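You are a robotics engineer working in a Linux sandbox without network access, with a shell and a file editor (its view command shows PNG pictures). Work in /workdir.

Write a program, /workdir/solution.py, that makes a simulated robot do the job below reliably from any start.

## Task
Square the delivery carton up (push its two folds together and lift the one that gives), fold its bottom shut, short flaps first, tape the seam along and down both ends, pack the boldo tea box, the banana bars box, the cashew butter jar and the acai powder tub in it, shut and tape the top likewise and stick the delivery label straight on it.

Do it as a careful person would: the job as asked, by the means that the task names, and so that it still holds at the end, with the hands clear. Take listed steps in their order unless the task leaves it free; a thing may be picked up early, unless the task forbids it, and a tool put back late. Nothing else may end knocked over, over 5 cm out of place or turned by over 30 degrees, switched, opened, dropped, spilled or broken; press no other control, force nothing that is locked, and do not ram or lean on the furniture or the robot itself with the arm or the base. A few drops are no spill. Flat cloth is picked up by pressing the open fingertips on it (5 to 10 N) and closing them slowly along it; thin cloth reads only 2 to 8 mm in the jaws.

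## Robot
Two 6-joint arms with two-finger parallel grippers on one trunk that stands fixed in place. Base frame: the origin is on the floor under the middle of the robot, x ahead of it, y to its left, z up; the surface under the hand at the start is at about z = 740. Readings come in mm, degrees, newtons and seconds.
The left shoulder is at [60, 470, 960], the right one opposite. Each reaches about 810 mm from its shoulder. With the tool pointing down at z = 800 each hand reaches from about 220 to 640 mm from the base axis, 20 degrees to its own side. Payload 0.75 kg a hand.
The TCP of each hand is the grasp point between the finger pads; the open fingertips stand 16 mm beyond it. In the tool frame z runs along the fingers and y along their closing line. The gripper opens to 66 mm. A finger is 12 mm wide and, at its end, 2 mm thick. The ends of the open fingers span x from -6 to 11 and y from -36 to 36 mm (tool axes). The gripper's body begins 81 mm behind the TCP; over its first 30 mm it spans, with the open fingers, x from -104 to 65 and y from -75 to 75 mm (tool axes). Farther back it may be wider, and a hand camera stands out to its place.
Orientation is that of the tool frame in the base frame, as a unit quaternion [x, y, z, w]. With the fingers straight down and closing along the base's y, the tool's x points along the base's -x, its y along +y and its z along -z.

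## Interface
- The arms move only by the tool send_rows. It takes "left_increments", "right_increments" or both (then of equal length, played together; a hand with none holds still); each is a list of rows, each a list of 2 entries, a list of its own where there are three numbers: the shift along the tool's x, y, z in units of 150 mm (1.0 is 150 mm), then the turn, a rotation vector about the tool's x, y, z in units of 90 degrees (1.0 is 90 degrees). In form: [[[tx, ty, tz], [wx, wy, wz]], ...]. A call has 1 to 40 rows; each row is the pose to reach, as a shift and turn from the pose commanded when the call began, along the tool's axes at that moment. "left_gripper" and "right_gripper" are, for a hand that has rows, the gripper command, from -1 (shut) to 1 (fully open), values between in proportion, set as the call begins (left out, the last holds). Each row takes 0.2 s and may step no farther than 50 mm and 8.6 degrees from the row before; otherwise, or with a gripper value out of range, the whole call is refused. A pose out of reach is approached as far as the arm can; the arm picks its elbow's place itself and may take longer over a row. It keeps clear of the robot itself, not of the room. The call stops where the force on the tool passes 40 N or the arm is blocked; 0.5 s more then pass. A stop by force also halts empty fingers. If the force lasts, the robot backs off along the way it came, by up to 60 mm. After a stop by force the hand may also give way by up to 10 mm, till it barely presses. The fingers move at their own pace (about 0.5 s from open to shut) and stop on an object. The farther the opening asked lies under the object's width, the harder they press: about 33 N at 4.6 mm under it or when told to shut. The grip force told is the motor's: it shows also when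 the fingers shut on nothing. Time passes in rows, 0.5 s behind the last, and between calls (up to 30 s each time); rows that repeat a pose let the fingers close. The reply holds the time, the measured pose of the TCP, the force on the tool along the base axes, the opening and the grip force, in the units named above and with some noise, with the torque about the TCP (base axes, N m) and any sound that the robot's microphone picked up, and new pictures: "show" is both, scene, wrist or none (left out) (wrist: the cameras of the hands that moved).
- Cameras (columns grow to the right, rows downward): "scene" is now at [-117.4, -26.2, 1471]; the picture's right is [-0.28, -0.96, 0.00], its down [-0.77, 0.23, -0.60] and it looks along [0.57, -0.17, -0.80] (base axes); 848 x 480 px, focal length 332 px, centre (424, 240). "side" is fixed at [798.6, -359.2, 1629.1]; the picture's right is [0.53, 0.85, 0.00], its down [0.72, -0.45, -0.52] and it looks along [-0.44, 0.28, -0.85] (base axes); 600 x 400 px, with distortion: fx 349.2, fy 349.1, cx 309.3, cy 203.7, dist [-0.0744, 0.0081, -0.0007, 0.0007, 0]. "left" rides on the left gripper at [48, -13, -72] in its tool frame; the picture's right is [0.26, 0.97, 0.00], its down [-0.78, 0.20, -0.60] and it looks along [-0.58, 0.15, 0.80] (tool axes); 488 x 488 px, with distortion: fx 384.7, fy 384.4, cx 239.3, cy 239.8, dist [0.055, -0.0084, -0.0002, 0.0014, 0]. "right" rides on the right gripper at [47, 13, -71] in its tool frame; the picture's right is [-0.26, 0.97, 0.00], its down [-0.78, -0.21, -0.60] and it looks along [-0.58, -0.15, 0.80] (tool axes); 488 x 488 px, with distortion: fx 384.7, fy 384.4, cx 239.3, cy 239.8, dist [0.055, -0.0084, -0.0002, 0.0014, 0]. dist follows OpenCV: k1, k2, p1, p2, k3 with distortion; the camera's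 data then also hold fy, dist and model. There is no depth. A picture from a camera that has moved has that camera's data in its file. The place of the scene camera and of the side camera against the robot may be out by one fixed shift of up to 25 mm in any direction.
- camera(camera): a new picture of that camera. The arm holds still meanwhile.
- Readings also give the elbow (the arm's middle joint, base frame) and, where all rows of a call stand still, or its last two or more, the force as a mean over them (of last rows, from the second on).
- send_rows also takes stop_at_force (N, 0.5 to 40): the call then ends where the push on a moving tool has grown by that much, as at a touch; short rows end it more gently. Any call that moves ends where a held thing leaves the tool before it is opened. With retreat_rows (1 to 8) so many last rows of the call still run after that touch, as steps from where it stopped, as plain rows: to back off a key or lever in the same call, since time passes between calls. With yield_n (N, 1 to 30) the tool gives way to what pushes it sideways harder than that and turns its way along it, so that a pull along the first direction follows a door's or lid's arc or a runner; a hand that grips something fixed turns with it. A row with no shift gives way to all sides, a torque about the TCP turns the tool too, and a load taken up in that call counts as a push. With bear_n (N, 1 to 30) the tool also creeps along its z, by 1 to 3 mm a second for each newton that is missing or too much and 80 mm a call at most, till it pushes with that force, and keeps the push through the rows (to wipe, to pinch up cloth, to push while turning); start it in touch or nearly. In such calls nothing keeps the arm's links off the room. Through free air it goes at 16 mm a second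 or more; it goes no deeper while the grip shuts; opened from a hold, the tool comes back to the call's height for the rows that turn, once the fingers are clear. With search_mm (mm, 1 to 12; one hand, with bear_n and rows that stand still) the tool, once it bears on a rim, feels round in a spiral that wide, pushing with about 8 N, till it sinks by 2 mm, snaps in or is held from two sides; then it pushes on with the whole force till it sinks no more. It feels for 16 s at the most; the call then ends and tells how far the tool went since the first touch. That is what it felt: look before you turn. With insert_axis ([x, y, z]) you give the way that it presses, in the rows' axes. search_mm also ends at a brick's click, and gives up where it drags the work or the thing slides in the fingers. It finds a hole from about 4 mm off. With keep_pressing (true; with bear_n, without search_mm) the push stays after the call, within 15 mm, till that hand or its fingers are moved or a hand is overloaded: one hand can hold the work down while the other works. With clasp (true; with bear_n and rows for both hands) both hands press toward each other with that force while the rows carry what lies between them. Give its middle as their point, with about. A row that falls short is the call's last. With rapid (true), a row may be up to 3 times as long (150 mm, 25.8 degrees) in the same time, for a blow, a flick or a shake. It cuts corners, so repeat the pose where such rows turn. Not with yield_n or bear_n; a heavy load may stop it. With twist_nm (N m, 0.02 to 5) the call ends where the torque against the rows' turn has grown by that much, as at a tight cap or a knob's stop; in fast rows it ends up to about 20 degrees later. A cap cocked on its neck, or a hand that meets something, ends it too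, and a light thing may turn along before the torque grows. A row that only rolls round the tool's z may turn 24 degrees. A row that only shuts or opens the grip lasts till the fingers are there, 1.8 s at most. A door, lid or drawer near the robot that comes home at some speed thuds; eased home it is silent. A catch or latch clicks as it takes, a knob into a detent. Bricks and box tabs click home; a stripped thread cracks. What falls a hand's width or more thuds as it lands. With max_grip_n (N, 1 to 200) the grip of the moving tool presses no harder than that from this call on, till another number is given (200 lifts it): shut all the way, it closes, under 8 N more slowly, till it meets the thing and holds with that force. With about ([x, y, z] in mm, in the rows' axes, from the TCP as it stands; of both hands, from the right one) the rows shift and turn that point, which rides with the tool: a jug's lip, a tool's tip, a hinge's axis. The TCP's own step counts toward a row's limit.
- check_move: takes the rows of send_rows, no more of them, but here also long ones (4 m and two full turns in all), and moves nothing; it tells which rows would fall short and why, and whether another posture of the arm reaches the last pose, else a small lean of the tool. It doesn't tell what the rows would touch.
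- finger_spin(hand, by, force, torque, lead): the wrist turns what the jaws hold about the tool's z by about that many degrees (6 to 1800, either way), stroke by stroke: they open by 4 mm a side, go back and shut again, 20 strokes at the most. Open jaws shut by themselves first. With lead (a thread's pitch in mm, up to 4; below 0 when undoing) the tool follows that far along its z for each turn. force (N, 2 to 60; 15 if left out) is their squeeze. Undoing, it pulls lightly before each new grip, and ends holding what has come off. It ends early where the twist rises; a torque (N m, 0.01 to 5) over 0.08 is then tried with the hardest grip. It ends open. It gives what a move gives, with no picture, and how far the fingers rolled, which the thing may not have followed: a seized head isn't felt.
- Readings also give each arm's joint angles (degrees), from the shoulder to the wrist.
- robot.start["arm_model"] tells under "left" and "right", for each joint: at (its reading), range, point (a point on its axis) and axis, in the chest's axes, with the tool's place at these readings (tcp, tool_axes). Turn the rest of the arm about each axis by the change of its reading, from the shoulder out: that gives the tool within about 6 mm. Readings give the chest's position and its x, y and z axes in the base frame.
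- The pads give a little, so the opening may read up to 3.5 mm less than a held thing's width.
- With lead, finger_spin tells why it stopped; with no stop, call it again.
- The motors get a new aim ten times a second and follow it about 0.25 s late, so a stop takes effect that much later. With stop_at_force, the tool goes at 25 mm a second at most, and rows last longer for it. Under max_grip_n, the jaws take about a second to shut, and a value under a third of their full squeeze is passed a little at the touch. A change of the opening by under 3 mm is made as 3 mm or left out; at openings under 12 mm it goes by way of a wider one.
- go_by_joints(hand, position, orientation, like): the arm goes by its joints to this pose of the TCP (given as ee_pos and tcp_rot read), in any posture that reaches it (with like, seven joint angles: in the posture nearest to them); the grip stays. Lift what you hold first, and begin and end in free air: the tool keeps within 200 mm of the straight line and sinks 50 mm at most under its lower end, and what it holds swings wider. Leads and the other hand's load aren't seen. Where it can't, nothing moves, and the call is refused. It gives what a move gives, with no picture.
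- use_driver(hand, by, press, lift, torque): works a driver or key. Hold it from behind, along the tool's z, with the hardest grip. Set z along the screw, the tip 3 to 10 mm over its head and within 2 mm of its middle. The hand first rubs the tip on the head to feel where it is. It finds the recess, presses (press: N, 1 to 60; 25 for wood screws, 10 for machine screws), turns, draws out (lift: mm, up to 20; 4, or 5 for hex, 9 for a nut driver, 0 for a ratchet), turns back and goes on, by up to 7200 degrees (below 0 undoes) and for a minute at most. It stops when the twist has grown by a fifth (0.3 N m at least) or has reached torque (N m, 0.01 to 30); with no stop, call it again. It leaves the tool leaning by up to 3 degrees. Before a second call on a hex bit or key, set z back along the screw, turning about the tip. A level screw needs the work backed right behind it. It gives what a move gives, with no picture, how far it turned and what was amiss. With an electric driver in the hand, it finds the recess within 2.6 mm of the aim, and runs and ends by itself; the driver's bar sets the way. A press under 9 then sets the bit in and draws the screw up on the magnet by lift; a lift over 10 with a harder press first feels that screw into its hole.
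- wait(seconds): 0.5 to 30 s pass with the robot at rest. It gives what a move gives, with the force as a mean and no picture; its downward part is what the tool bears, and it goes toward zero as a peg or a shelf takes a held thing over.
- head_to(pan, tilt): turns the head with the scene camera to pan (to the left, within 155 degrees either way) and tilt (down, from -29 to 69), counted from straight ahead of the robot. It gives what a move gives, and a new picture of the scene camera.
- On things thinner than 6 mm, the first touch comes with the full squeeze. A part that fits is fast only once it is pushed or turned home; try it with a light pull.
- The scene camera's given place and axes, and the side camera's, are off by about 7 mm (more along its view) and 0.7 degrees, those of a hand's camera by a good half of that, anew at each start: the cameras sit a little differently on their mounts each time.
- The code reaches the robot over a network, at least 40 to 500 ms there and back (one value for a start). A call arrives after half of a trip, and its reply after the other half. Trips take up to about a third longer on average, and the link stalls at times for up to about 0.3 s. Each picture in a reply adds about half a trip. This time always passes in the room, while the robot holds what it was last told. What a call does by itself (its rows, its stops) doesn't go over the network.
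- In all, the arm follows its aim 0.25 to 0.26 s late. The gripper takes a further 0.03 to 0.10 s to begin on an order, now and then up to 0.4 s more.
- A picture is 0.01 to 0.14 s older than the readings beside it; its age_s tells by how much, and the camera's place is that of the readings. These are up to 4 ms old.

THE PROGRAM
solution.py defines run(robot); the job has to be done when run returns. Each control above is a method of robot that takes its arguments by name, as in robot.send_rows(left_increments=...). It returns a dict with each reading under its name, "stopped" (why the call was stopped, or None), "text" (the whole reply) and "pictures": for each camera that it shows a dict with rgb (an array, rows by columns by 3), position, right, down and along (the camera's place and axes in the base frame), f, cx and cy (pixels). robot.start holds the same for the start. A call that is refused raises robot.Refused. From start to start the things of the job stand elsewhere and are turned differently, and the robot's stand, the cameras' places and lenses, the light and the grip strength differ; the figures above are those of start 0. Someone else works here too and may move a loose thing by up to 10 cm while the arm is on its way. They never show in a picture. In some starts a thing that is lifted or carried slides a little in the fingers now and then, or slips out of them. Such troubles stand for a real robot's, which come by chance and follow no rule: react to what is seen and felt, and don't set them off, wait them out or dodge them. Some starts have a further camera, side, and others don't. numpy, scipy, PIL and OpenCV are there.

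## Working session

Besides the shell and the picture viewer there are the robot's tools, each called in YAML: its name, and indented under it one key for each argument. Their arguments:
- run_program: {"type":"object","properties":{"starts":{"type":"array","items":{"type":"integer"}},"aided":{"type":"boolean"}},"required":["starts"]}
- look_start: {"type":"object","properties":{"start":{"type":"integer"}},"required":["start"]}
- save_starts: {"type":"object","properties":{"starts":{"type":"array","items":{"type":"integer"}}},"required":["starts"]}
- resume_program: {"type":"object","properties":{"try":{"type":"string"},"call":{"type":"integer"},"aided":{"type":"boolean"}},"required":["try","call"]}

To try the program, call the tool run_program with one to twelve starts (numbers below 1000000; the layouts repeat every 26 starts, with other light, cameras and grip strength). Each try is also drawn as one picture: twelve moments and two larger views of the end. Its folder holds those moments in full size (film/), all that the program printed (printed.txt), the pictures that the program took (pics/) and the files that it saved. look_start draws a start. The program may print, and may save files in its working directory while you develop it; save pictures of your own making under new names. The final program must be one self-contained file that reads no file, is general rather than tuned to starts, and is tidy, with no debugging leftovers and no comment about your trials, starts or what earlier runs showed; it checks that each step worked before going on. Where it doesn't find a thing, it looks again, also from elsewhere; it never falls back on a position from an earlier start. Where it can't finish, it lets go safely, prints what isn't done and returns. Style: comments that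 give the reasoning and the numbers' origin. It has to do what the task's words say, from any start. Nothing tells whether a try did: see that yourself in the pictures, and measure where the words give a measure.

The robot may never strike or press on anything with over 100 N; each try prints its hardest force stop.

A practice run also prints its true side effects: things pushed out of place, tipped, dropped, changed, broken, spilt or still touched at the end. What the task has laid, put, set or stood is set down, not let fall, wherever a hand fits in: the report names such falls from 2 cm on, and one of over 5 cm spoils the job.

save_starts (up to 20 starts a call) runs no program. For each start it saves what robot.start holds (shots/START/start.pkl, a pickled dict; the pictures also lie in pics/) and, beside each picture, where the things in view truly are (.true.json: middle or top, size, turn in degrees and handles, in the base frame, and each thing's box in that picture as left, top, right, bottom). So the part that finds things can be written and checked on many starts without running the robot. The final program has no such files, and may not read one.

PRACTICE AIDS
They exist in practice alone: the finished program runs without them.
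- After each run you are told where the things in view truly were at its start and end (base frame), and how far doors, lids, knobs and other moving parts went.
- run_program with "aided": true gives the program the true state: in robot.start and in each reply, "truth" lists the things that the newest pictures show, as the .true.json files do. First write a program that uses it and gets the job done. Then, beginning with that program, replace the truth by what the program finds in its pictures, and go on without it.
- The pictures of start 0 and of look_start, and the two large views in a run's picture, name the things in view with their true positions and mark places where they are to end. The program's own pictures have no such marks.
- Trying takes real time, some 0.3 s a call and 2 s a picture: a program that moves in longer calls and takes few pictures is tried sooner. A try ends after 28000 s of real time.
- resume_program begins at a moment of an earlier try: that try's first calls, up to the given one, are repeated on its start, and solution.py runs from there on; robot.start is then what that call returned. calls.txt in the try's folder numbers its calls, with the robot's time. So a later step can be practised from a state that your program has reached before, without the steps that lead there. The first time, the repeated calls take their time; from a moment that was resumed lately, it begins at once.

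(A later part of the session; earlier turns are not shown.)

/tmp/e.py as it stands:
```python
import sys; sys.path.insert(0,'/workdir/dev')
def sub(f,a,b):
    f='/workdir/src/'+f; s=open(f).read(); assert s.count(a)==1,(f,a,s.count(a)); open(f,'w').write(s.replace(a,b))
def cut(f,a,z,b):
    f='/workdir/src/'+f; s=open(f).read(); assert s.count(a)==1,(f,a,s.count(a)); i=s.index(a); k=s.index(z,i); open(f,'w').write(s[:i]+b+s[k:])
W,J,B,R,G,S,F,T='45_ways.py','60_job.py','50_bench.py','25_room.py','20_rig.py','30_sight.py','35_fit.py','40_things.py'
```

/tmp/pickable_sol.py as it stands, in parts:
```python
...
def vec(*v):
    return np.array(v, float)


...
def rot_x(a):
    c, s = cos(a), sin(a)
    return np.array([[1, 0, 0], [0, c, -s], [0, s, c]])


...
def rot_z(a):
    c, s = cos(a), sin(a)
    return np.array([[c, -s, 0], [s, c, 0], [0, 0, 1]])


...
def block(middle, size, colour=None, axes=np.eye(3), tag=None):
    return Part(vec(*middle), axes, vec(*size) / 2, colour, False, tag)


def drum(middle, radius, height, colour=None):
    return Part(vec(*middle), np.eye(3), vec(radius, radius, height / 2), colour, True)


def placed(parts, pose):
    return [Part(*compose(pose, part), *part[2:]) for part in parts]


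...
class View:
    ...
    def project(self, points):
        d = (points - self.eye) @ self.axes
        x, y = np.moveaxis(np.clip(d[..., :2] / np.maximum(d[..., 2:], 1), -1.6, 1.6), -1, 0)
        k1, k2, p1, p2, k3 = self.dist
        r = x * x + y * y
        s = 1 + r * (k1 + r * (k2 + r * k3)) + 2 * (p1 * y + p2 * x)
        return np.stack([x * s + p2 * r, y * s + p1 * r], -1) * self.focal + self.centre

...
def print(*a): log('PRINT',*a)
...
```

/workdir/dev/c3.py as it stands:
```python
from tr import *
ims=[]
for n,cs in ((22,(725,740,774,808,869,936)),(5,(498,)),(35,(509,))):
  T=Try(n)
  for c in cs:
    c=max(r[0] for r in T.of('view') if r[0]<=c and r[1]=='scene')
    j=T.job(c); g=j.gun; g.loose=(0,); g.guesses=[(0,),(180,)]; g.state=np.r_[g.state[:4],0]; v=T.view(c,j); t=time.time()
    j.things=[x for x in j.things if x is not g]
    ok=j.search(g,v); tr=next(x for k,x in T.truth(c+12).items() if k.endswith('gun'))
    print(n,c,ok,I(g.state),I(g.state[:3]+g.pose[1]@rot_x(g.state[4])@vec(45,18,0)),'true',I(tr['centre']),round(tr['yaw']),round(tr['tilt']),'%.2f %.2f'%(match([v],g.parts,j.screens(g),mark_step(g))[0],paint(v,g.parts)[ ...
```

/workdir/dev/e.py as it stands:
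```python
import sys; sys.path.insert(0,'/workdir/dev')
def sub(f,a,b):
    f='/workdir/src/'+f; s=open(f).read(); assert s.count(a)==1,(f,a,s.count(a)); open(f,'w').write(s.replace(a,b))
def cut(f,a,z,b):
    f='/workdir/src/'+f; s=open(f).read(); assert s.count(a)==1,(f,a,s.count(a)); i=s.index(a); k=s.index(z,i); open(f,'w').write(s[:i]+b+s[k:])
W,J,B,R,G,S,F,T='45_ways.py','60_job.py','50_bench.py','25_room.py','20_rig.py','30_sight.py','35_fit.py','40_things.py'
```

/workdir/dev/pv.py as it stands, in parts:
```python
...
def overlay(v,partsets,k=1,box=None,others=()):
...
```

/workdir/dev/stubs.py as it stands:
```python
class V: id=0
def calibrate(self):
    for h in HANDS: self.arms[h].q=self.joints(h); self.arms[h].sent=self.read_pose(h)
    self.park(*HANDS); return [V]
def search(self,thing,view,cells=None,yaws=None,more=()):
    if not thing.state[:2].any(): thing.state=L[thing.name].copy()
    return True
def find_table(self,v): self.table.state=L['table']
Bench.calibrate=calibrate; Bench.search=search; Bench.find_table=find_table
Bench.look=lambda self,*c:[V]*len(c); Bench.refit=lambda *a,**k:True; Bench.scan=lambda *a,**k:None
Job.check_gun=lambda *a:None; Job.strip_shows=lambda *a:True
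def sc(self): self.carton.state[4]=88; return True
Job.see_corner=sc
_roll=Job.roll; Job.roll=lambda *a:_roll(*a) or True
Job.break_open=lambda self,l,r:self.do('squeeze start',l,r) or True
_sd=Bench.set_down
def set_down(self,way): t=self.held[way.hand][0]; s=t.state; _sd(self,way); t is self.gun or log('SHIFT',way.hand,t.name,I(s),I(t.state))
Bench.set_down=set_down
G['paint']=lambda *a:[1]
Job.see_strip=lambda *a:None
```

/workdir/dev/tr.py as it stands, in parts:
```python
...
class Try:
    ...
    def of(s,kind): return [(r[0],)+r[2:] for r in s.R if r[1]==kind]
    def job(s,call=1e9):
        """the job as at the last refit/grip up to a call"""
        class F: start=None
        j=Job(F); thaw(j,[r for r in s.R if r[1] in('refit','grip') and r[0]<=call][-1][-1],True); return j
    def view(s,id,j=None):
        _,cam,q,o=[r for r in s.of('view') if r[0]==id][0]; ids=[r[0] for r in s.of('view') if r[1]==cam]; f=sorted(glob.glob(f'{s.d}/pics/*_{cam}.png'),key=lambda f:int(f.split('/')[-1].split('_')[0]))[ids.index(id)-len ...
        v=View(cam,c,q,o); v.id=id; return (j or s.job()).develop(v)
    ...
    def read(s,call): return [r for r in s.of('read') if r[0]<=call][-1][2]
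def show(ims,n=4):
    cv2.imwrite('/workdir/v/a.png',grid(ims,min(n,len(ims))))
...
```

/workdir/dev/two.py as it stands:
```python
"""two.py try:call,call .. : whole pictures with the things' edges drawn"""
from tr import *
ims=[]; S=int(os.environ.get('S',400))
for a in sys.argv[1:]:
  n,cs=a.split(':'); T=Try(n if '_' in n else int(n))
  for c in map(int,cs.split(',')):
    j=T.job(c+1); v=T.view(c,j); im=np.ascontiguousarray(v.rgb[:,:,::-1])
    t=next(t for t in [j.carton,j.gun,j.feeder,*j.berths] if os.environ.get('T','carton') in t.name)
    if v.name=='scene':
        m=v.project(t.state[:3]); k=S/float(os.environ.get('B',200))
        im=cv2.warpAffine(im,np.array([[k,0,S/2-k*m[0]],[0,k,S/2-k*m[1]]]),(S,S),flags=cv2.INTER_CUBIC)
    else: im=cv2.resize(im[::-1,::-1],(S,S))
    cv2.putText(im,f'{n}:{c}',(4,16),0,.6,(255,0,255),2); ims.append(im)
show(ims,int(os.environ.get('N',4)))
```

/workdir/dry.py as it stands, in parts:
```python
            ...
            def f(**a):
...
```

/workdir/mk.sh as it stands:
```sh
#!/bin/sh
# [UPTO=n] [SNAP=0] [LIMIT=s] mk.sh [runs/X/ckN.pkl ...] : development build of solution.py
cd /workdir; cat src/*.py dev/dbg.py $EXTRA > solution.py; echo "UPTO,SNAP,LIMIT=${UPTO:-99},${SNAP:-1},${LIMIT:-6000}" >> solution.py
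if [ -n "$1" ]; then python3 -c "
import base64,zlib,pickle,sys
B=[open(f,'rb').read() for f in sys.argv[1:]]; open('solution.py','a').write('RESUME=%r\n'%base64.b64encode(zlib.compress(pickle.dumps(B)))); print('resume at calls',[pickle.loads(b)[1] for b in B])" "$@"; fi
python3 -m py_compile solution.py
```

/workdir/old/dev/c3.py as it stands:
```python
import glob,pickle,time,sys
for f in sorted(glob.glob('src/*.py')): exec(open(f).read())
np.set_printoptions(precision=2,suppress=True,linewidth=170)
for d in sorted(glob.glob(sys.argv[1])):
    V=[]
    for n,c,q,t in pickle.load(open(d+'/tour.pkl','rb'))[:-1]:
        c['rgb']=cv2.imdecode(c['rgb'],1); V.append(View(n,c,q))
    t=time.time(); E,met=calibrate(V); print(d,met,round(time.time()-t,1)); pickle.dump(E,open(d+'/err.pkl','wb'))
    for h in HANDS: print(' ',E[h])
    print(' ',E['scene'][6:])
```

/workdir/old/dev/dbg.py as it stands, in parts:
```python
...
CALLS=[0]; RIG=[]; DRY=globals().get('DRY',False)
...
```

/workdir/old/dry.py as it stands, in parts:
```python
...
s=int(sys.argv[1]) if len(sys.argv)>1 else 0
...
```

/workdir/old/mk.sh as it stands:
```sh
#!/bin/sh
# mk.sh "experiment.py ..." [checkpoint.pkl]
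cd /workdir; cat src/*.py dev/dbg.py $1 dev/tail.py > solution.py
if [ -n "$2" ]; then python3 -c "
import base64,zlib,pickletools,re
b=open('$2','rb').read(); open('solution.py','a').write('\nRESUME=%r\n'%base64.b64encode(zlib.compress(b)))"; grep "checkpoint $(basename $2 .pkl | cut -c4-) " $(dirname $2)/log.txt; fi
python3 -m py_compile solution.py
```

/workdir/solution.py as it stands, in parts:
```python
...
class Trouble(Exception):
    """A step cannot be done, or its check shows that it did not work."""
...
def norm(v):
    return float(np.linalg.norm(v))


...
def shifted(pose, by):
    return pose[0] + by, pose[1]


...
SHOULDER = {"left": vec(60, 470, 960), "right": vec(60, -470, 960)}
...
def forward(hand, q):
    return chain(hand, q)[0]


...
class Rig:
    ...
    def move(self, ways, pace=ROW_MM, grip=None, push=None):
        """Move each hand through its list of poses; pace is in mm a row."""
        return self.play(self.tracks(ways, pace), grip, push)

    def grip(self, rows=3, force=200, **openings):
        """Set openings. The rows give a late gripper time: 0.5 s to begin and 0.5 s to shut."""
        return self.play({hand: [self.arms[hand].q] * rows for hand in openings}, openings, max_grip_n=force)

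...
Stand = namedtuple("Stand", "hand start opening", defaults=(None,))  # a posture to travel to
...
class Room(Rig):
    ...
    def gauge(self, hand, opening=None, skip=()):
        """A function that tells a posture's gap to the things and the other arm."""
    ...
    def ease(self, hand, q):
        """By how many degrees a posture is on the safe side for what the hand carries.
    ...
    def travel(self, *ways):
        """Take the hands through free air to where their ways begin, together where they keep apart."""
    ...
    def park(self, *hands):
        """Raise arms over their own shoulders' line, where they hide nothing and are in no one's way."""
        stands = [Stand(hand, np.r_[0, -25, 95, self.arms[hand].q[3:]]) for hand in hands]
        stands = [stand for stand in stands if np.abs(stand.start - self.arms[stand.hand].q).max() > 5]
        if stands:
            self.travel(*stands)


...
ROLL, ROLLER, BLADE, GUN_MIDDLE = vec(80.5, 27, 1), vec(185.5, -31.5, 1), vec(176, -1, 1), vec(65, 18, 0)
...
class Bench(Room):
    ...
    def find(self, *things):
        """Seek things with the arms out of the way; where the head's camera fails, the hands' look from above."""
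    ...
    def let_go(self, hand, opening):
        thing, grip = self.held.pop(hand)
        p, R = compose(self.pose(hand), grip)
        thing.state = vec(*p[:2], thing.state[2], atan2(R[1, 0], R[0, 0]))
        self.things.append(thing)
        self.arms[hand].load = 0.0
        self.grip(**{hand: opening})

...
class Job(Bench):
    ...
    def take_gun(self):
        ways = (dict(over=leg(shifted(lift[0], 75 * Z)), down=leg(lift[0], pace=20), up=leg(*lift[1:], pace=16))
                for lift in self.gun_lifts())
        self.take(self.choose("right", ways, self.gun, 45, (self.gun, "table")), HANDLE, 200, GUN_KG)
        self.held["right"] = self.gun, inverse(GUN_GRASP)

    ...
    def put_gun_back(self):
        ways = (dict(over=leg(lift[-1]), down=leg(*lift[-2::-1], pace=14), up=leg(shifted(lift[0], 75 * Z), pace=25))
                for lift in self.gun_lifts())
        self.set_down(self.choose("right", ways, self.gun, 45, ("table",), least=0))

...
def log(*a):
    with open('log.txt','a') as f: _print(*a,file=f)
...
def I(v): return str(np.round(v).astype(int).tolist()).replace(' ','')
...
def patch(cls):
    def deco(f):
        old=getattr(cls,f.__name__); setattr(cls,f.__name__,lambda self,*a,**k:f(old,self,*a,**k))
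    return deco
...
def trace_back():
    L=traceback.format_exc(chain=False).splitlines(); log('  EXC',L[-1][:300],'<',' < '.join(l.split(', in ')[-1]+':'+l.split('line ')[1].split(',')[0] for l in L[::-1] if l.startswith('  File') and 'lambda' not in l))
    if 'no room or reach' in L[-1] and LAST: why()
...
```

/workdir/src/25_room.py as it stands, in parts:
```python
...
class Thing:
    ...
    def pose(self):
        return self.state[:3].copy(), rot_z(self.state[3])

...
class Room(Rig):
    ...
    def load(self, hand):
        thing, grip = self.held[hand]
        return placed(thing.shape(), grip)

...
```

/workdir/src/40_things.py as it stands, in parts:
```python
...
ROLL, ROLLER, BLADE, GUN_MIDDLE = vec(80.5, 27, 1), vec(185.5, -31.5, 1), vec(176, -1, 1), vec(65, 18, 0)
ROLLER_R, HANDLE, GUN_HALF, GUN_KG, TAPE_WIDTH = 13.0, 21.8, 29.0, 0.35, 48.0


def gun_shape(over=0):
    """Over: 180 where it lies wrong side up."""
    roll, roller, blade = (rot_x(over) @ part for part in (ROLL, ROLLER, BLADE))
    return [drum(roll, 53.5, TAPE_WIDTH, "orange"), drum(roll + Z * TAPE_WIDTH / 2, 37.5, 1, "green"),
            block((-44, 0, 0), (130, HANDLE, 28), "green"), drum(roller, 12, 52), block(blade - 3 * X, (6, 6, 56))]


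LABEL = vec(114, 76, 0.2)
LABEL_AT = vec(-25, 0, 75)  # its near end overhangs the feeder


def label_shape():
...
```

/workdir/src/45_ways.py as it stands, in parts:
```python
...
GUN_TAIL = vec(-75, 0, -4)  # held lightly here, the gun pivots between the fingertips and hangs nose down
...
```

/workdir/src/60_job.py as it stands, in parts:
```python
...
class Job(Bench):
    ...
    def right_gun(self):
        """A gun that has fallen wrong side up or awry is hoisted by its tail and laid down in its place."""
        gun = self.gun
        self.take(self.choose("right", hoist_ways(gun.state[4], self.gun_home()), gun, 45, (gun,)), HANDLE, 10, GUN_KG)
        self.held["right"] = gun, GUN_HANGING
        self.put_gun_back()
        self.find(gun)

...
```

View /workdir/v/a.png

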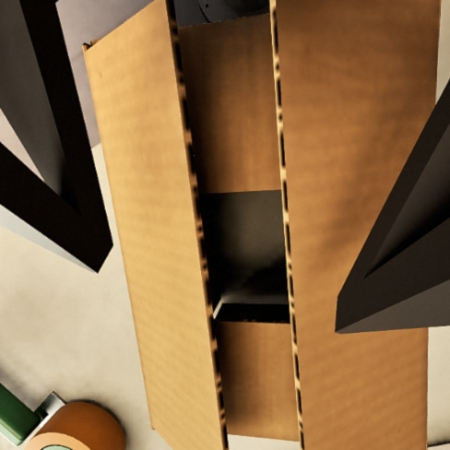

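```bash
cd /workdir/dev; cat > c4.py <<'EOF'
from tr import *
T=Try(22); ims=[]
print([(r[0],r[1]) for r in T.of('view') if 738<r[0]<790 and r[1]!='scene'])
for c,st in ((740,(590,-656,768,3)),(936,(554,-482,768,-22)),(751,(586,-657,768,2))):
    j=T.job(c); v=T.view(c,j); U,Wv=np.meshgrid(np.arange(-120,220,.667),np.arange(100,-120,-.667))
    P=vec(*st[:3])+np.stack([U,Wv,0*U+27],-1)@rot_z(st[3]).T
    a=cv2.remap(np.ascontiguousarray(v.rgb[:,:,::-1]),np.float32(v.project(P)),None,cv2.INTER_CUBIC)
    for u in range(-100,220,50):
        for w in range(-100,100,50): cv2.circle(a,(int((u+120)*1.5),int((100-w)*1.5)),2,(255,0,255) if u or w else (0,0,255),-1)
    ims.append(a)
T=Try(35); c=T.of('grip')[0][0]+1; j=T.job(c); v=T.view(c,j); m=v.project(j.pose('right')[0]); k=2.6
a=overlay(v,[placed(j.load('right'),j.pose('right'))],k); x,y=np.int32(m*k); ims.append(a[max(0,y-120):max(0,y-120)+330,x-255:x+255])
show(ims,2)
EOF
python3 c4.py
```

```text
[(742, 'left'), (745, 'left'), (748, 'right'), (751, 'right'), (757, 'left'), (767, 'right'), (770, 'right'), (776, 'left'), (779, 'left'), (782, 'right'), (785, 'right')]
```

View /workdir/v/a.png

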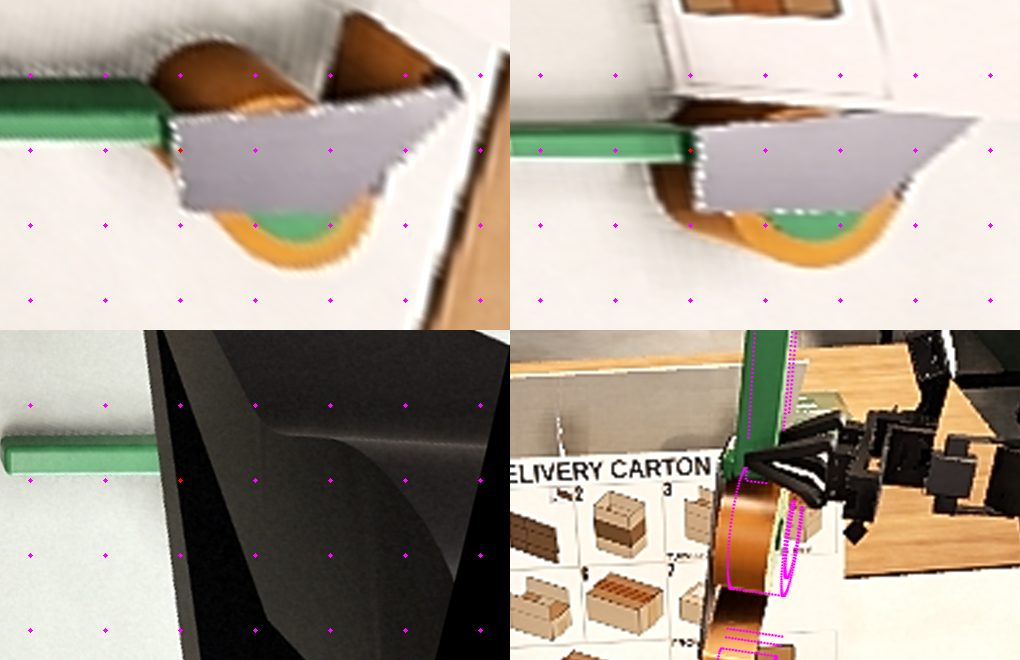

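```bash
cd /workdir/dev; python3 - <<'EOF'
from e import *
cut(T,'def gun_shape(over=0):','LABEL = vec','''def gun_shape(over=0):
    """Over: 180 where it lies wrong side up, its side plate hiding all but a piece of the roll's rim."""
    handle = block((-44, 0, 0), (130, HANDLE, 28), "green")
    if over:
        return [handle, drum(rot_x(over) @ ROLL, ROLL_R, TAPE_WIDTH), block((68, -9, 27), (135, 62, 3)),
                block((80, -72, 24), (6, 6, 0.2), "yellow")]
    return [handle, drum(ROLL, ROLL_R, TAPE_WIDTH, "orange"), drum(ROLL + Z * TAPE_WIDTH / 2, 37.5, 1, "green"),
            drum(ROLLER, 12, 52), block(BLADE - 3 * X, (6, 6, 56))]


''')
sub(T,'ROLLER_R, HANDLE, GUN_HALF, GUN_KG, TAPE_WIDTH = 13.0,','ROLL_R, ROLLER_R, HANDLE, GUN_HALF, GUN_KG, TAPE_WIDTH = 53.5, 13.0,')
EOF
python3 c3.py; cat once.py; cat shake.py | head -30
```

```text
22 725 True [284,-688,768,-7,0] [331,-676,768] true [327,-748,871] -6 72 0.72 0.61 4.2s
22 740 True [590,-656,768,3,180] [636,-672,768] true [327,-748,871] -6 72 0.53 0.57 4.8s
22 774 True [575,-626,768,-1,180] [620,-644,768] true [621,-637,767] -1 174 0.56 0.57 4.0s
22 808 True [567,-593,768,-5,180] [610,-615,768] true [621,-637,767] -1 174 0.55 0.54 4.1s
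22 869 True [554,-532,768,-12,180] [595,-558,768] true [601,-550,768] -12 174 0.57 0.51 4.3s
22 936 True [554,-483,768,-22,180] [589,-517,768] true [600,-514,767] -23 175 0.55 0.58 4.3s
5 498 True [443,-625,764,0,0] [488,-607,764] true [493,-608,769] 0 0 0.68 0.59 5.1s
35 509 True [500,-550,769,16,0] [538,-520,769] true [541,-515,769] 17 0 0.64 0.72 5.3s
ONCE=1
# dry runs only: someone moves the carton before the stages
class Dev3:
  @patch(Job)
  def stages(old,job):
    rng=np.random.default_rng(int(os.path.basename(os.getcwd()))+int(os.environ.get('SEED',0)))
    def wrap(k,name,stage):
        def go():
            c=job.carton
            if k in (2,3,4,5,6,10,11,12) and rng.random()<0.5:
                for _ in range(30):
                    s=c.state.copy(); s[:3]+=rot_z(rng.random()*360)@X*rng.uniform(50,90); s[3]+=rng.uniform(-10,10)
                    if gap_between(filling(c.at(s)),job.obstacles((c,'table')))>5 and job.inside_table(filling(c.at(s))).min()>-10: log('MOVED',I(s-c.state)); c.state=s; break
            stage()
        return name,go
    return [wrap(k,*s) for k,s in enumerate(old(job))]
```

```bash
cd /workdir; cat > dev/g2.py <<'EOF'
# test of righting the gun: let it fall on purpose, then recover
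class Dev3:
  @patch(Job)
  def stages(old,job):
    S=old(job); rng=np.random.default_rng(int(job.now['left_ee_pos'][0]*10))
    def drop():
        if job.troubles: return
        log('== drop #%d'%CALLS[0]); job.find(job.gun); job.take_gun()
        for _ in range(3000):
            q=vec(rng.uniform(-25,0),rng.uniform(-10,30),rng.uniform(75,130),rng.uniform(-60,60),rng.uniform(15,110),rng.uniform(-170,170)); p,R=forward('right',q)
            if job.ease('right',q)>0 and job.gauge('right')(q)>30 and 380<(p+R@GUN_MIDDLE)[0]<620 and p[2]<1100: break
        job.travel(Stand('right',q)); log('drop from',I(p)); job.arms['right'].load=0; job.grip(right=66); job.move(dict(right=[shifted((p,R),-60*R[:,2])])); job.grip(right=0); job.arms['right'].load=GUN_KG
        raise Trouble('dropped')
    def again():
        log('== again #%d'%CALLS[0],I(job.gun.state)); job.find(job.gun)
        if len(job.troubles)==0 or job.gun.state[4]: job.right_gun()
        job.take_gun(); job.put_gun_back(); log('== OK',I(job.gun.state),I(job.gun_place))
    def safe(f):
        def g():
            try: f()
            except Exception: trace_back(); raise
        return 'x',g
    return S[:1]+[safe(drop),safe(again)]*3
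GOES=3
EOF
EXTRA=dev/g2.py LIMIT=1100 ./mk.sh; cat > dev/g3.py <<'EOF'
class Dev3:
  @patch(Job)
  def stages(old,job):
    S=old(job); rng=np.random.default_rng(1)
    def t():
        out=''
        for k in range(10):
            yaw=rng.uniform(-180,180); job.gun.state=np.r_[vec(rng.uniform(400,620),rng.uniform(-700,-480),769)-rot_z(yaw)@GUN_MIDDLE,yaw,180*(k%2)]; s=job.gun.state.copy()
            try: job.right_gun(); out+='.'
            except Trouble as e: out+=' %s d%d %s %s '%(I(s),norm((s[:3]+rot_z(yaw)@GUN_TAIL-SHOULDER['right'])[:2]),len(job.held),str(e)[15:30]); job.held and job.let_go('right',45); job.park('right')
        print(out)
    return S[:1]+[('x',t)]
EOF
cp solution.py /tmp/g2.py; EXTRA=dev/g3.py ./mk.sh; time ./dry.py 22 2 17 24
```

```text
22: == 0 find the things #0 t0 real 0 shifts 0 | PRINT ........ [627,-579,769,166,0] d652 0 has no room or  .
END #91 t296 real 6
2: == 0 find the things #0 t0 real 0 shifts 0 | PRINT ..........
END #111 t373 real 5
17: == 0 find the things #0 t0 real 0 shifts 0 | PRINT ..........
END #101 t327 real 7
24: == 0 find the things #0 t0 real 0 shifts 0 | PRINT ..........
END #111 t374 real 5
real	0m12.522s
user	0m23.272s
sys	0m0.154s
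```

```bash
cd /workdir; cp /tmp/g2.py solution.py
```

```text
(no output)
```

run_program:
  starts: [22,2,17]
  aided: true

```text
start 22: the program ran to its end; ended at 585 s after 260 calls; force stops 0; side effects: none; picture: runs/086_start22/film.png
truly, at the start (base frame, mm): boldo tea box middle [383.0, -60.0, 770.0], turned -135.0 degrees; delivery carton inside top [385.0, -265.0, 818.0], turned -124.0 degrees; banana bars box middle [508.0, -99.0, 761.0], turned 24.0 degrees; cashew butter jar middle [387.0, 73.0, 773.0], turned -99.0 degrees; acai powder tub middle [447.0, 142.0, 777.0], turned -83.0 degrees; delivery label middle [544.0, 31.0, 815.0], turned -110.0 degrees; label feeder middle [569.0, 22.0, 777.0], turned -110.0 degrees; delivery carton back wall middle [338.0, -415.0, 751.0], turned to 178.0 degrees (shut 90.0, open 0.0); delivery carton back top flap middle [412.0, -464.0, 751.0], turned to 0.0 degrees (shut 90.0, open 0.0); delivery carton left bottom flap middle [371.0, -214.0, 748.0], turned to 0.0 degrees (shut 90.0, open 0.0); delivery carton back bottom flap middle [264.0, -365.0, 751.0], turned to 0.0 degrees (shut 90.0, open 0.0); delivery carton left wall middle [441.0, -261.0, 748.0], turned to 2.0 degrees (shut 90.0, open 0.0); delivery carton front top flap middle [495.0, -340.0, 742.0], turned to 0.0 degrees (shut 90.0, open 0.0); delivery carton front bottom flap middle [348.0, -241.0, 742.0], turned to 0.0 degrees (shut 90.0, open 0.0); delivery carton left top flap middle [512.0, -309.0, 748.0], turned to 0.0 degrees (shut 90.0, open 0.0); green tape gun middle [325.0, -679.0, 769.0], turned -8.0 degrees
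truly, at the end (base frame, mm): boldo tea box middle [380.0, -49.0, 770.0], turned -143.0 degrees; delivery carton inside top [331.0, -185.0, 818.0], turned -174.0 degrees; banana bars box middle [508.0, -99.0, 761.0], turned 24.0 degrees; cashew butter jar middle [387.0, 73.0, 773.0], turned -99.0 degrees; acai powder tub middle [447.0, 142.0, 777.0], turned -83.0 degrees; delivery label middle [544.0, 31.0, 815.0], turned -110.0 degrees; green tape gun middle [343.0, -734.0, 769.0], turned -22.0 degrees; delivery carton back top flap middle [196.0, -333.0, 751.0], turned to 0.5 degrees (shut 90.0, open 0.0); delivery carton front top flap middle [345.0, -318.0, 742.0], turned to -0.0 degrees (shut 90.0, open 0.0); delivery carton left top flap middle [379.0, -310.0, 748.0], turned to 0.4 degrees (shut 90.0, open 0.0)
truly, parts that move: delivery carton back wall turns from 90 (shut) to 0 (open) degrees: 178 at the start, 178 to 178 on the way, 178 at the end; delivery carton back top flap turns from 90 (shut) to 0 (open) degrees: 0 at the start, 0 to 1.2 on the way, 0.5 at the end; delivery carton left bottom flap turns from 90 (shut) to 0 (open) degrees: 0 at the start, -0.2 to 0 on the way, -0.2 at the end; delivery carton back bottom flap turns from 90 (shut) to 0 (open) degrees: 0 at the start, 0 to 0.4 on the way, 0.3 at the end; delivery carton left wall turns from 90 (shut) to 0 (open) degrees: 2 at the start, 2 to 2 on the way, 2 at the end; delivery carton front top flap turns from 90 (shut) to 0 (open) degrees: 0 at the start, 0 to 1.3 on the way, -0 at the end; delivery carton front bottom flap turns from 90 (shut) to 0 (open) degrees: 0 at the start, 0 to 0.4 on the way, 0.2 at the end; delivery carton left top flap turns from 90 (shut) to 0 (open)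 degrees: 0 at the start, -1.1 to 0.4 on the way, 0.4 at the end

start 2: the program ran to its end; ended at 553 s after 224 calls; force stops 1, the hardest at 44 N; side effects: ord gun on the floor; picture: runs/086_start2/film.png
truly, at the start (base frame, mm): delivery carton middle [515.0, -51.0, 742.0], turned -74.0 degrees; boldo tea box middle [318.0, 165.0, 770.0], turned -28.0 degrees; delivery carton inside top [473.0, -63.0, 818.0], turned -74.0 degrees; banana bars box middle [440.0, 120.0, 761.0], turned 83.0 degrees; cashew butter jar middle [306.0, 310.0, 773.0], turned 152.0 degrees; acai powder tub middle [414.0, 368.0, 777.0], turned 67.0 degrees; delivery label middle [561.0, 186.0, 815.0], turned -52.0 degrees; delivery carton left bottom flap middle [424.0, -41.0, 748.0], turned to 0.0 degrees (shut 90.0, open 0.0); delivery carton front bottom flap middle [430.0, -76.0, 742.0], turned to 0.0 degrees (shut 90.0, open 0.0); delivery carton back bottom flap middle [472.0, -220.0, 751.0], turned to 0.0 degrees (shut 90.0, open 0.0); delivery carton left wall middle [506.0, -17.0, 748.0], turned to 2.0 degrees (shut 90.0, open 0.0); delivery carton back wall middle [557.0, -195.0, 751.0], turned to 178.0 degrees (shut 90.0, open 0.0); delivery carton left top flap middle [587.0, 6.0, 748.0], turned to 0.0 degrees (shut 90.0, open 0.0); delivery carton front top flap middle [601.0, -26.0, 742.0], turned to 0.0 degrees (shut 90.0, open 0.0); delivery carton back top flap middle [642.0, -170.0, 751.0], turned to 0.0 degrees (shut 90.0, open 0.0); label feeder middle [582.0, 203.0, 777.0], turned -52.0 degrees
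truly, at the end (base frame, mm): delivery carton middle [516.0, 9.0, 742.0], turned -84.0 degrees; boldo tea box middle [318.0, 165.0, 770.0], turned -28.0 degrees; delivery carton inside top [472.0, 5.0, 818.0], turned -84.0 degrees; banana bars box middle [431.0, 162.0, 761.0], turned 93.0 degrees; cashew butter jar middle [306.0, 310.0, 773.0], turned 152.0 degrees; acai powder tub middle [414.0, 368.0, 777.0], turned 67.0 degrees; delivery label middle [561.0, 186.0, 815.0], turned -52.0 degrees
truly, parts that move: delivery carton left bottom flap turns from 90 (shut) to 0 (open) degrees: 0 at the start, -0.8 to 0 on the way, -0.8 at the end; delivery carton front bottom flap turns from 90 (shut) to 0 (open) degrees: 0 at the start, 0 to 0.8 on the way, 0.8 at the end; delivery carton back bottom flap turns from 90 (shut) to 0 (open) degrees: 0 at the start, -0.4 to 0.6 on the way, 0 at the end; delivery carton left wall turns from 90 (shut) to 0 (open) degrees: 2 at the start, 2 to 2 on the way, 2 at the end; delivery carton back wall turns from 90 (shut) to 0 (open) degrees: 178 at the start, 178 to 178 on the way, 178 at the end; delivery carton left top flap turns from 90 (shut) to 0 (open) degrees: 0 at the start, -0.1 to 0 on the way, -0.1 at the end; delivery carton front top flap turns from 90 (shut) to 0 (open) degrees: 0 at the start, 0 to 0.4 on the way, 0.4 at the end; delivery carton back top flap turns from 90 (shut) to 0 (open) degrees: 0 at the start, -0.8 to 0 on the way, -0.3 at the end

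start 17: the program ran to its end; ended at 563 s after 247 calls; force stops 0; side effects: none; picture: runs/086_start17/film.png
truly, at the start (base frame, mm): delivery carton middle [378.0, -207.0, 742.0], turned -83.0 degrees; boldo tea box middle [369.0, 84.0, 770.0], turned -19.0 degrees; delivery carton inside top [334.0, -212.0, 818.0], turned -83.0 degrees; banana bars box middle [445.0, -34.0, 761.0], turned -22.0 degrees; cashew butter jar middle [339.0, -15.0, 773.0], turned 173.0 degrees; acai powder tub middle [428.0, 263.0, 777.0], turned -57.0 degrees; delivery label middle [526.0, 80.0, 815.0], turned -77.0 degrees; label feeder middle [551.0, 86.0, 777.0], turned -77.0 degrees; delivery carton left wall middle [374.0, -172.0, 748.0], turned to 2.0 degrees (shut 90.0, open 0.0); delivery carton left bottom flap middle [290.0, -182.0, 748.0], turned to 0.0 degrees (shut 90.0, open 0.0); delivery carton front bottom flap middle [290.0, -217.0, 742.0], turned to 0.0 degrees (shut 90.0, open 0.0); delivery carton left top flap middle [459.0, -162.0, 748.0], turned to 0.0 degrees (shut 90.0, open 0.0); delivery carton front top flap middle [467.0, -197.0, 742.0], turned to 0.0 degrees (shut 90.0, open 0.0); delivery carton back wall middle [395.0, -356.0, 751.0], turned to 178.0 degrees (shut 90.0, open 0.0); delivery carton back bottom flap middle [307.0, -366.0, 751.0], turned to 0.0 degrees (shut 90.0, open 0.0); delivery carton back top flap middle [484.0, -346.0, 751.0], turned to 0.0 degrees (shut 90.0, open 0.0)
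truly, at the end (base frame, mm): boldo tea box middle [369.0, 84.0, 770.0], turned -19.0 degrees; delivery carton inside top [336.0, -184.0, 818.0], turned -88.0 degrees; banana bars box middle [445.0, -33.0, 761.0], turned -21.0 degrees; cashew butter jar middle [339.0, -15.0, 773.0], turned 173.0 degrees; acai powder tub middle [428.0, 263.0, 777.0], turned -57.0 degrees; delivery label middle [526.0, 80.0, 815.0], turned -77.0 degrees; green tape gun middle [374.0, -558.0, 769.0], turned 23.0 degrees; delivery carton back bottom flap middle [297.0, -336.0, 751.0], turned to 0.3 degrees (shut 90.0, open 0.0); delivery carton back wall middle [386.0, -332.0, 751.0], turned to 178.0 degrees (shut 90.0, open 0.0); delivery carton right top flap middle [472.0, -364.0, 744.0], turned to -0.0 degrees (shut 90.0, open 0.0); delivery carton back top flap middle [475.0, -329.0, 751.0], turned to 0.4 degrees (shut 90.0, open 0.0); delivery carton front bottom flap middle [292.0, -186.0, 742.0], turned to 1.1 degrees (shut 90.0, open 0.0); delivery carton front top flap middle [469.0, -179.0, 742.0], turned to 0.4 degrees (shut 90.0, open 0.0)
truly, parts that move: delivery carton left wall turns from 90 (shut) to 0 (open) degrees: 2 at the start, 2 to 2 on the way, 2 at the end; delivery carton left bottom flap turns from 90 (shut) to 0 (open) degrees: 0 at the start, -0.8 to 0.7 on the way, -0.7 at the end; delivery carton front bottom flap turns from 90 (shut) to 0 (open) degrees: 0 at the start, -0.5 to 1.2 on the way, 1.1 at the end; delivery carton left top flap turns from 90 (shut) to 0 (open) degrees: 0 at the start, -0.1 to 0 on the way, -0 at the end; delivery carton front top flap turns from 90 (shut) to 0 (open) degrees: 0 at the start, 0 to 0.4 on the way, 0.4 at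 the end; delivery carton back wall turns from 90 (shut) to 0 (open) degrees: 178 at the start, 178 to 178 on the way, 178 at the end; delivery carton back bottom flap turns from 90 (shut) to 0 (open) degrees: 0 at the start, 0 to 0.5 on the way, 0.3 at the end; delivery carton back top flap turns from 90 (shut) to 0 (open) degrees: 0 at the start, -0.5 to 0.4 on the way, 0.4 at the end
```

```bash
cd /workdir; for s in 22 2 17; do echo "-- $s"; sed -n '/== drop/,$p' runs/086_start$s/log.txt | grep -E "^==|EXC|drop from|!|see tape gun|see carton.*d\[[^0]" | grep -v "d\[-\?[01],-\?[01],0,-\?[01],0\]" | sed 's/; the commanded.*//; s/ < g:.*//' | cut -c1-150 | uniq | head -42; done
```

```text
-- 22
== drop #53
drop from [475,-371,1025]
  EXC <run_path>.Trouble: dropped < drop:2631
    see tape gun [76] 0.02 [486,-427,767,-104,0] NO
    see tape gun [76] 0.55 [600,-402,767,-91,180] d[114,25,0,12,180]
== again #76 [600,-402,767,-91,180]
    see tape gun [99] 0.05 [206,-704,767,-141,180] NO
    see tape gun [99] 0.68 [286,-732,767,-19,0] d[79,-29,0,121,-180]
== OK [286,-734,767,-19,0] [277,-687,767,-8,0]
== drop #119
drop from [359,-406,943]
  EXC <run_path>.Trouble: dropped < drop:2631
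    see tape gun [140] -0.04 [380,-458,767,13,0] NO
    see tape gun [140] 0.68 [371,-402,767,4,0] d[-10,56,0,-9,0]
== again #140 [371,-402,767,4,0]
    see tape gun [161] 0.11 [205,-702,767,-168,0] NO
    see tape gun [161] 0.68 [291,-732,767,-19,0] d[86,-29,0,149,0]
== OK [289,-733,767,-19,0] [277,-687,767,-8,0]
== drop #179
    see tape gun [181] 0.69 [292,-734,767,-19,0] d[3,0,0,0,0]
drop from [357,-337,916]
  EXC <run_path>.Trouble: dropped < drop:2631
    see tape gun [201] -0.04 [376,-393,767,32,0] NO
    see tape gun [201] 0.66 [308,-362,767,-16,0] d[-68,31,0,-48,0]
== again #215 [308,-362,767,-16,0]
    see tape gun [220, 221] 0.52 [310,-362,767,-15,0] d[2,0,0,0,0]
    see tape gun [239] -0.03 [206,-703,767,-123,0] NO
    see tape gun [239] 0.68 [291,-731,767,-22,0] d[85,-29,0,101,0]
== OK [291,-732,767,-22,0] [277,-687,767,-8,0]
-- 2
== drop #53
drop from [413,-366,996]
  EXC <run_path>.Trouble: dropped < drop:2631
    see tape gun [75] -0.08 [434,-419,763,-4,0] NO
    see carton [75] 0.53 [525,-18,736,-74,2] d[18,31,0,0,0]
    see tape gun [75] 0.61 [437,-301,763,-60,0] d[2,119,0,-56,0]
== again #75 [437,-301,763,-60,0]
    see tape gun [80, 81] 0.32 [435,-304,763,-59,0] d[-1,-2,0,1,0]
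    see tape gun [100] 0.03 [555,-471,763,-120,0] NO
    see tape gun [100] 0.66 [613,-452,763,18,0] d[58,20,0,137,0]
== OK [611,-451,763,23,0] [626,-447,763,17,0]
== drop #119
drop from [459,-309,1090]
  ! 136 send_rows ['heard: thud'] None
  EXC <run_path>.Trouble: dropped < drop:2631
    see tape gun [141] 0.00 [478,-359,763,-44,0] NO
    see tape gun [141] 0.55 [590,-163,763,-60,180] d[112,196,0,-16,180]
== again #141 [590,-163,763,-60,180]
  ! 159 send_rows ['stops so far: 1, the hardest at 44 N', 'stopped in row 31 (right hand): the force on the tool passed its limit at 44 N (the readin
  EXC <run_path>.Trouble: a move was stopped: stopped in row 31 (right hand): the force on the tool passed its limit at 44 N (the readings are from af
  ! 160 send_rows ['heard: thud, thud', 'stops so far: 1, the hardest at 44 N', 'stopped in row 2 (right hand): the held thing left the tool
  ! 161 send_rows ['stops so far: 1, the hardest at 44 N'] None
  ! 162 send_rows ['stops so far: 1, the hardest at 44 N'] None
  ! 163 send_rows ['stops so far: 1, the hardest at 44 N'] None
  ! 164 send_rows ['stops so far: 1, the hardest at 44 N'] None
  ! 165 send_rows ['stops so far: 1, the hardest at 44 N'] None
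  ! 166 send_rows ['stops so far: 1, the hardest at 44 N'] None
  ! 168 send_rows ['stops so far: 1, the hardest at 44 N'] None
  ! 169 send_rows ['stops so far: 1, the hardest at 44 N'] None
  ! 171 send_rows ['stops so far: 1, the hardest at 44 N'] None
    see tape gun [172] -0.00 [562,-471,763,3,180] NO
    see carton [172] 0.52 [509,13,736,-85,2] d[-17,32,0,-11,0]
    see tape gun [172] -0.00 [562,-471,763,3,180] NO
  ! 173 send_rows ['stops so far: 1, the hardest at 44 N'] None
  ! 174 go_by_joints ['stops so far: 1, the hardest at 44 N'] None
  ! 175 send_rows ['stops so far: 1, the hardest at 44 N'] None
  ! 177 send_rows ['stops so far: 1, the hardest at 44 N'] None
    see tape gun [176] 0.00 [562,-471,763,3,180] NO
  ! 178 send_rows ['stops so far: 1, the hardest at 44 N'] None
  ! 180 send_rows ['stops so far: 1, the hardest at 44 N'] None
    see tape gun [179] 0.00 [562,-471,763,3,180] NO
  ! 181 send_rows ['stops so far: 1, the hardest at 44 N'] None
-- 17
== drop #53
drop from [388,-386,988]
  EXC <run_path>.Trouble: dropped < drop:2631
    see carton [74] 0.53 [379,-198,743,-83,2] d[-3,4,0,0,0]
    see tape gun [74] 0.02 [390,-439,772,72,0] NO
    see tape gun [74] 0.65 [335,-375,772,79,0] d[-54,64,0,7,0]
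== again #74 [335,-375,772,79,0]
    see tape gun [98] -0.04 [278,-615,772,-28,0] NO
    see tape gun [98] 0.64 [360,-636,772,-12,0] d[82,-21,0,16,0]
== OK [361,-634,772,-7,0] [341,-583,772,5,0]
== drop #117
    see tape gun [119] 0.66 [361,-636,772,-7,0] d[0,-2,0,-1,0]
drop from [356,-391,1032]
  EXC <run_path>.Trouble: dropped < drop:2631
    see tape gun [136] -0.00 [369,-442,772,9,0] NO
    see tape gun [136] 0.56 [375,-270,772,-56,180] d[6,172,0,-65,180]
== again #136 [375,-270,772,-56,180]
    see tape gun [140, 141] 0.61 [373,-269,772,-56,180] d[-3,1,0,0,0]
    see tape gun [159] 0.00 [277,-613,772,-28,180] NO
    see tape gun [159] 0.73 [336,-595,772,18,0] d[59,18,0,47,-180]
== OK [337,-594,772,18,0] [341,-583,772,5,0]
== drop #176
drop from [352,-414,1001]
  EXC <run_path>.Trouble: dropped < drop:2631
    see carton [202] 0.30 [380,-197,743,-85,2] d[3,0,0,-2,0]
    see carton [202] 0.58 [383,-175,743,-88,2] d[3,21,0,-3,0]
== again #202 [345,-600,772,19,0]
    see tape gun [224] -0.01 [278,-616,772,-36,0] NO
    see tape gun [224] 0.72 [345,-587,772,23,0] d[66,29,0,60,0]
== OK [344,-588,772,23,0] [341,-583,772,5,0]
```

View /workdir/runs/086_start22/film.png

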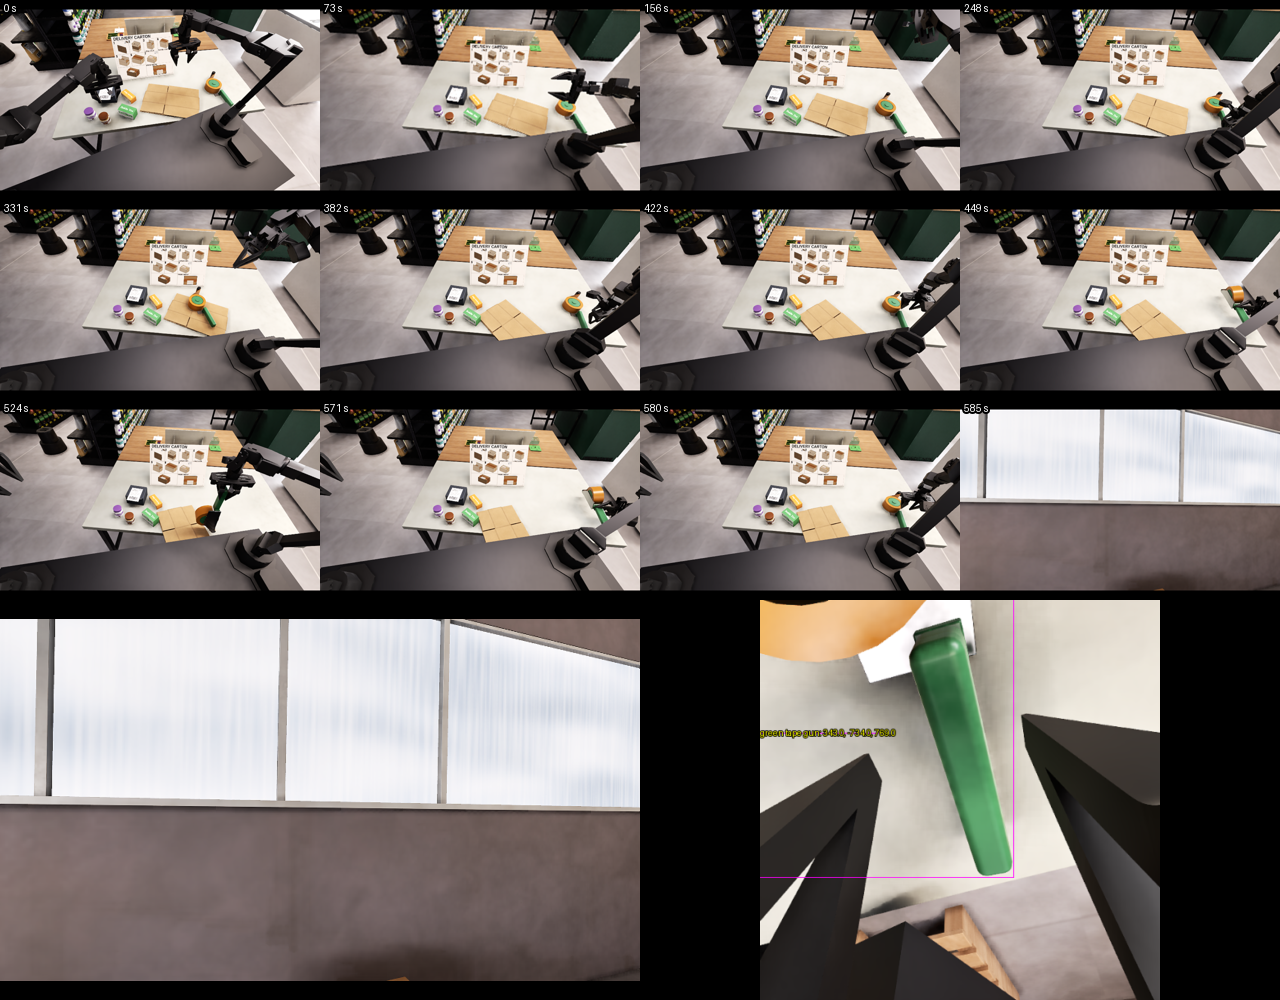

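```bash
cd /workdir; sed -n '/== again #141/,$p' runs/086_start2/log.txt | head -14 | cut -c1-170; grep -h -A3 "chose R \['down', 'up'\]" runs/086_start17/log.txt | sed -n 8,16p | cut -c1-120; cd dev; python3 - <<'EOF'
from tr import *
T=Try(2)
for c in (154,155,156,157,158,159,160):
    r=T.read(c)['right']; print(c,I(r['q']),I(r['pose'][0]),r['F'],r['M'],r['o'])
print([(r[0],r[1]) for r in T.of('view') if 140<r[0]<175])
EOF
ls ../runs/086_start2/film; sed -n 150,161p ../runs/086_start2/calls.txt | tr '\n' ' '; T=gun B=330 S=400 python3 two.py 2:141,155
```

```text
== again #141 [590,-163,763,-60,180]
    see tape gun [142] 0.56 [591,-164,763,-60,180] d[1,-1,0,0,0]
    see tape gun [142] 0.56 [591,-164,763,-60,180] d[0,0,0,0,0]
    chose R ['down', 'up'] [26] gap 7 [37,53,46,-2,68,-82]
    see tape gun [146, 147] 0.51 [590,-164,763,-59,180] d[-1,0,0,0,0]
  #148 t362 over R m[-2,0,2] F[-3,24,-2] o45 
  #152 t365 down R m[-2,-1,1] F[1,-4,4] o45 C[531,-20,746] y-74 t2 W2 
  #155 t375 up R m[0,-2,-1] F[-1,3,-10] o22 C[516,9,742] y-84 t0 W2 
    chose R ['down', 'up'] [14] gap 24 [0,29,49,0,102,-17]
  ! 159 send_rows ['stops so far: 1, the hardest at 44 N', 'stopped in row 31 (right hand): the force on the tool passed its limit at 44 N (the readings are from after th
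  EXC <run_path>.Trouble: a move was stopped: stopped in row 31 (right hand): the force on the tool passed its limit at 44 N (the readings are from after the stop); the c
  RECOVER
  ! 160 send_rows ['heard: thud, thud', 'stops so far: 1, the hardest at 44 N', 'stopped in row 2 (right hand): the held thing left the tool; the commanded pose is now th
  ! 161 send_rows ['stops so far: 1, the hardest at 44 N'] None
    see tape gun [79, 80] 0.58 [334,-376,772,79,0] d[-1,0,0,0,0]
  #81 t219 over R m[2,-3,4] F[3,-7,-2] o45 
  #85 t223 down R m[1,-1,0] F[-1,-2,4] o45 W2 
--
    chose R ['down', 'up'] [3] gap 36 [-2,27,51,0,102,-27]
  #93 t246 down R m[1,-2,1] F[2,-2,3] o36 W2 
  #96 t249 up R m[-1,0,0] F[-1,0,-7] o45 W2 
    see tape gun [98] -0.04 [278,-615,772,-28,0] NO
--
154 [40,11,76,0,92,-80] [378,-201,1054] [2.4, 2.4, -10.0] [0.17, -0.27, 0.02] 21.8
155 [40,11,76,0,92,-80] [378,-201,1054] [2.4, 2.4, -10.0] [0.17, -0.27, 0.02] 21.8
156 [0,29,49,0,102,-17] [552,-471,1053] [-16.3, 0.0, -11.6] [0.01, -0.28, 0.03] 21.8
157 [0,29,49,0,102,-17] [552,-471,1053] [22.8, 0.3, 2.7] [-0.19, 0.05, -0.02] 21.8
158 [0,29,49,0,102,-17] [551,-473,1055] [-16.4, 0.1, -10.9] [0.01, -0.26, 0.04] 21.8
159 [0,42,82,0,56,-17] [292,-558,891] [-5.2, -0.2, -3.1] [-0.23, -0.12, -0.23] 59.6
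160 [-20,-14,133,-1,61,-31] [298,-555,928] [2.3, 0.4, 1.3] [-0.01, 0.25, 0.04] 37.2
[(141, 'scene'), (142, 'scene'), (146, 'scene'), (147, 'right'), (152, 'scene'), (155, 'scene'), (167, 'scene'), (170, 'scene'), (172, 'scene')]
00_0s.png
01_46s.png
02_86s.png
03_169s.png
04_220s.png
05_274s.png
06_314s.png
07_365s.png
08_410s.png
09_457s.png
10_503s.png
11_553s.png
150 363.4 s send_rows 151 364.9 s send_rows 152 365.1 s camera 153 368.7 s send_rows 154 374.9 s send_rows 155 375.1 s camera 156 378.9 s send_rows 157 379.8 s send_rows 158 380.7 s send_rows 159 387.5 s send_rows 160 389.4 s send_rows 161 391.4 s send_rows 
```

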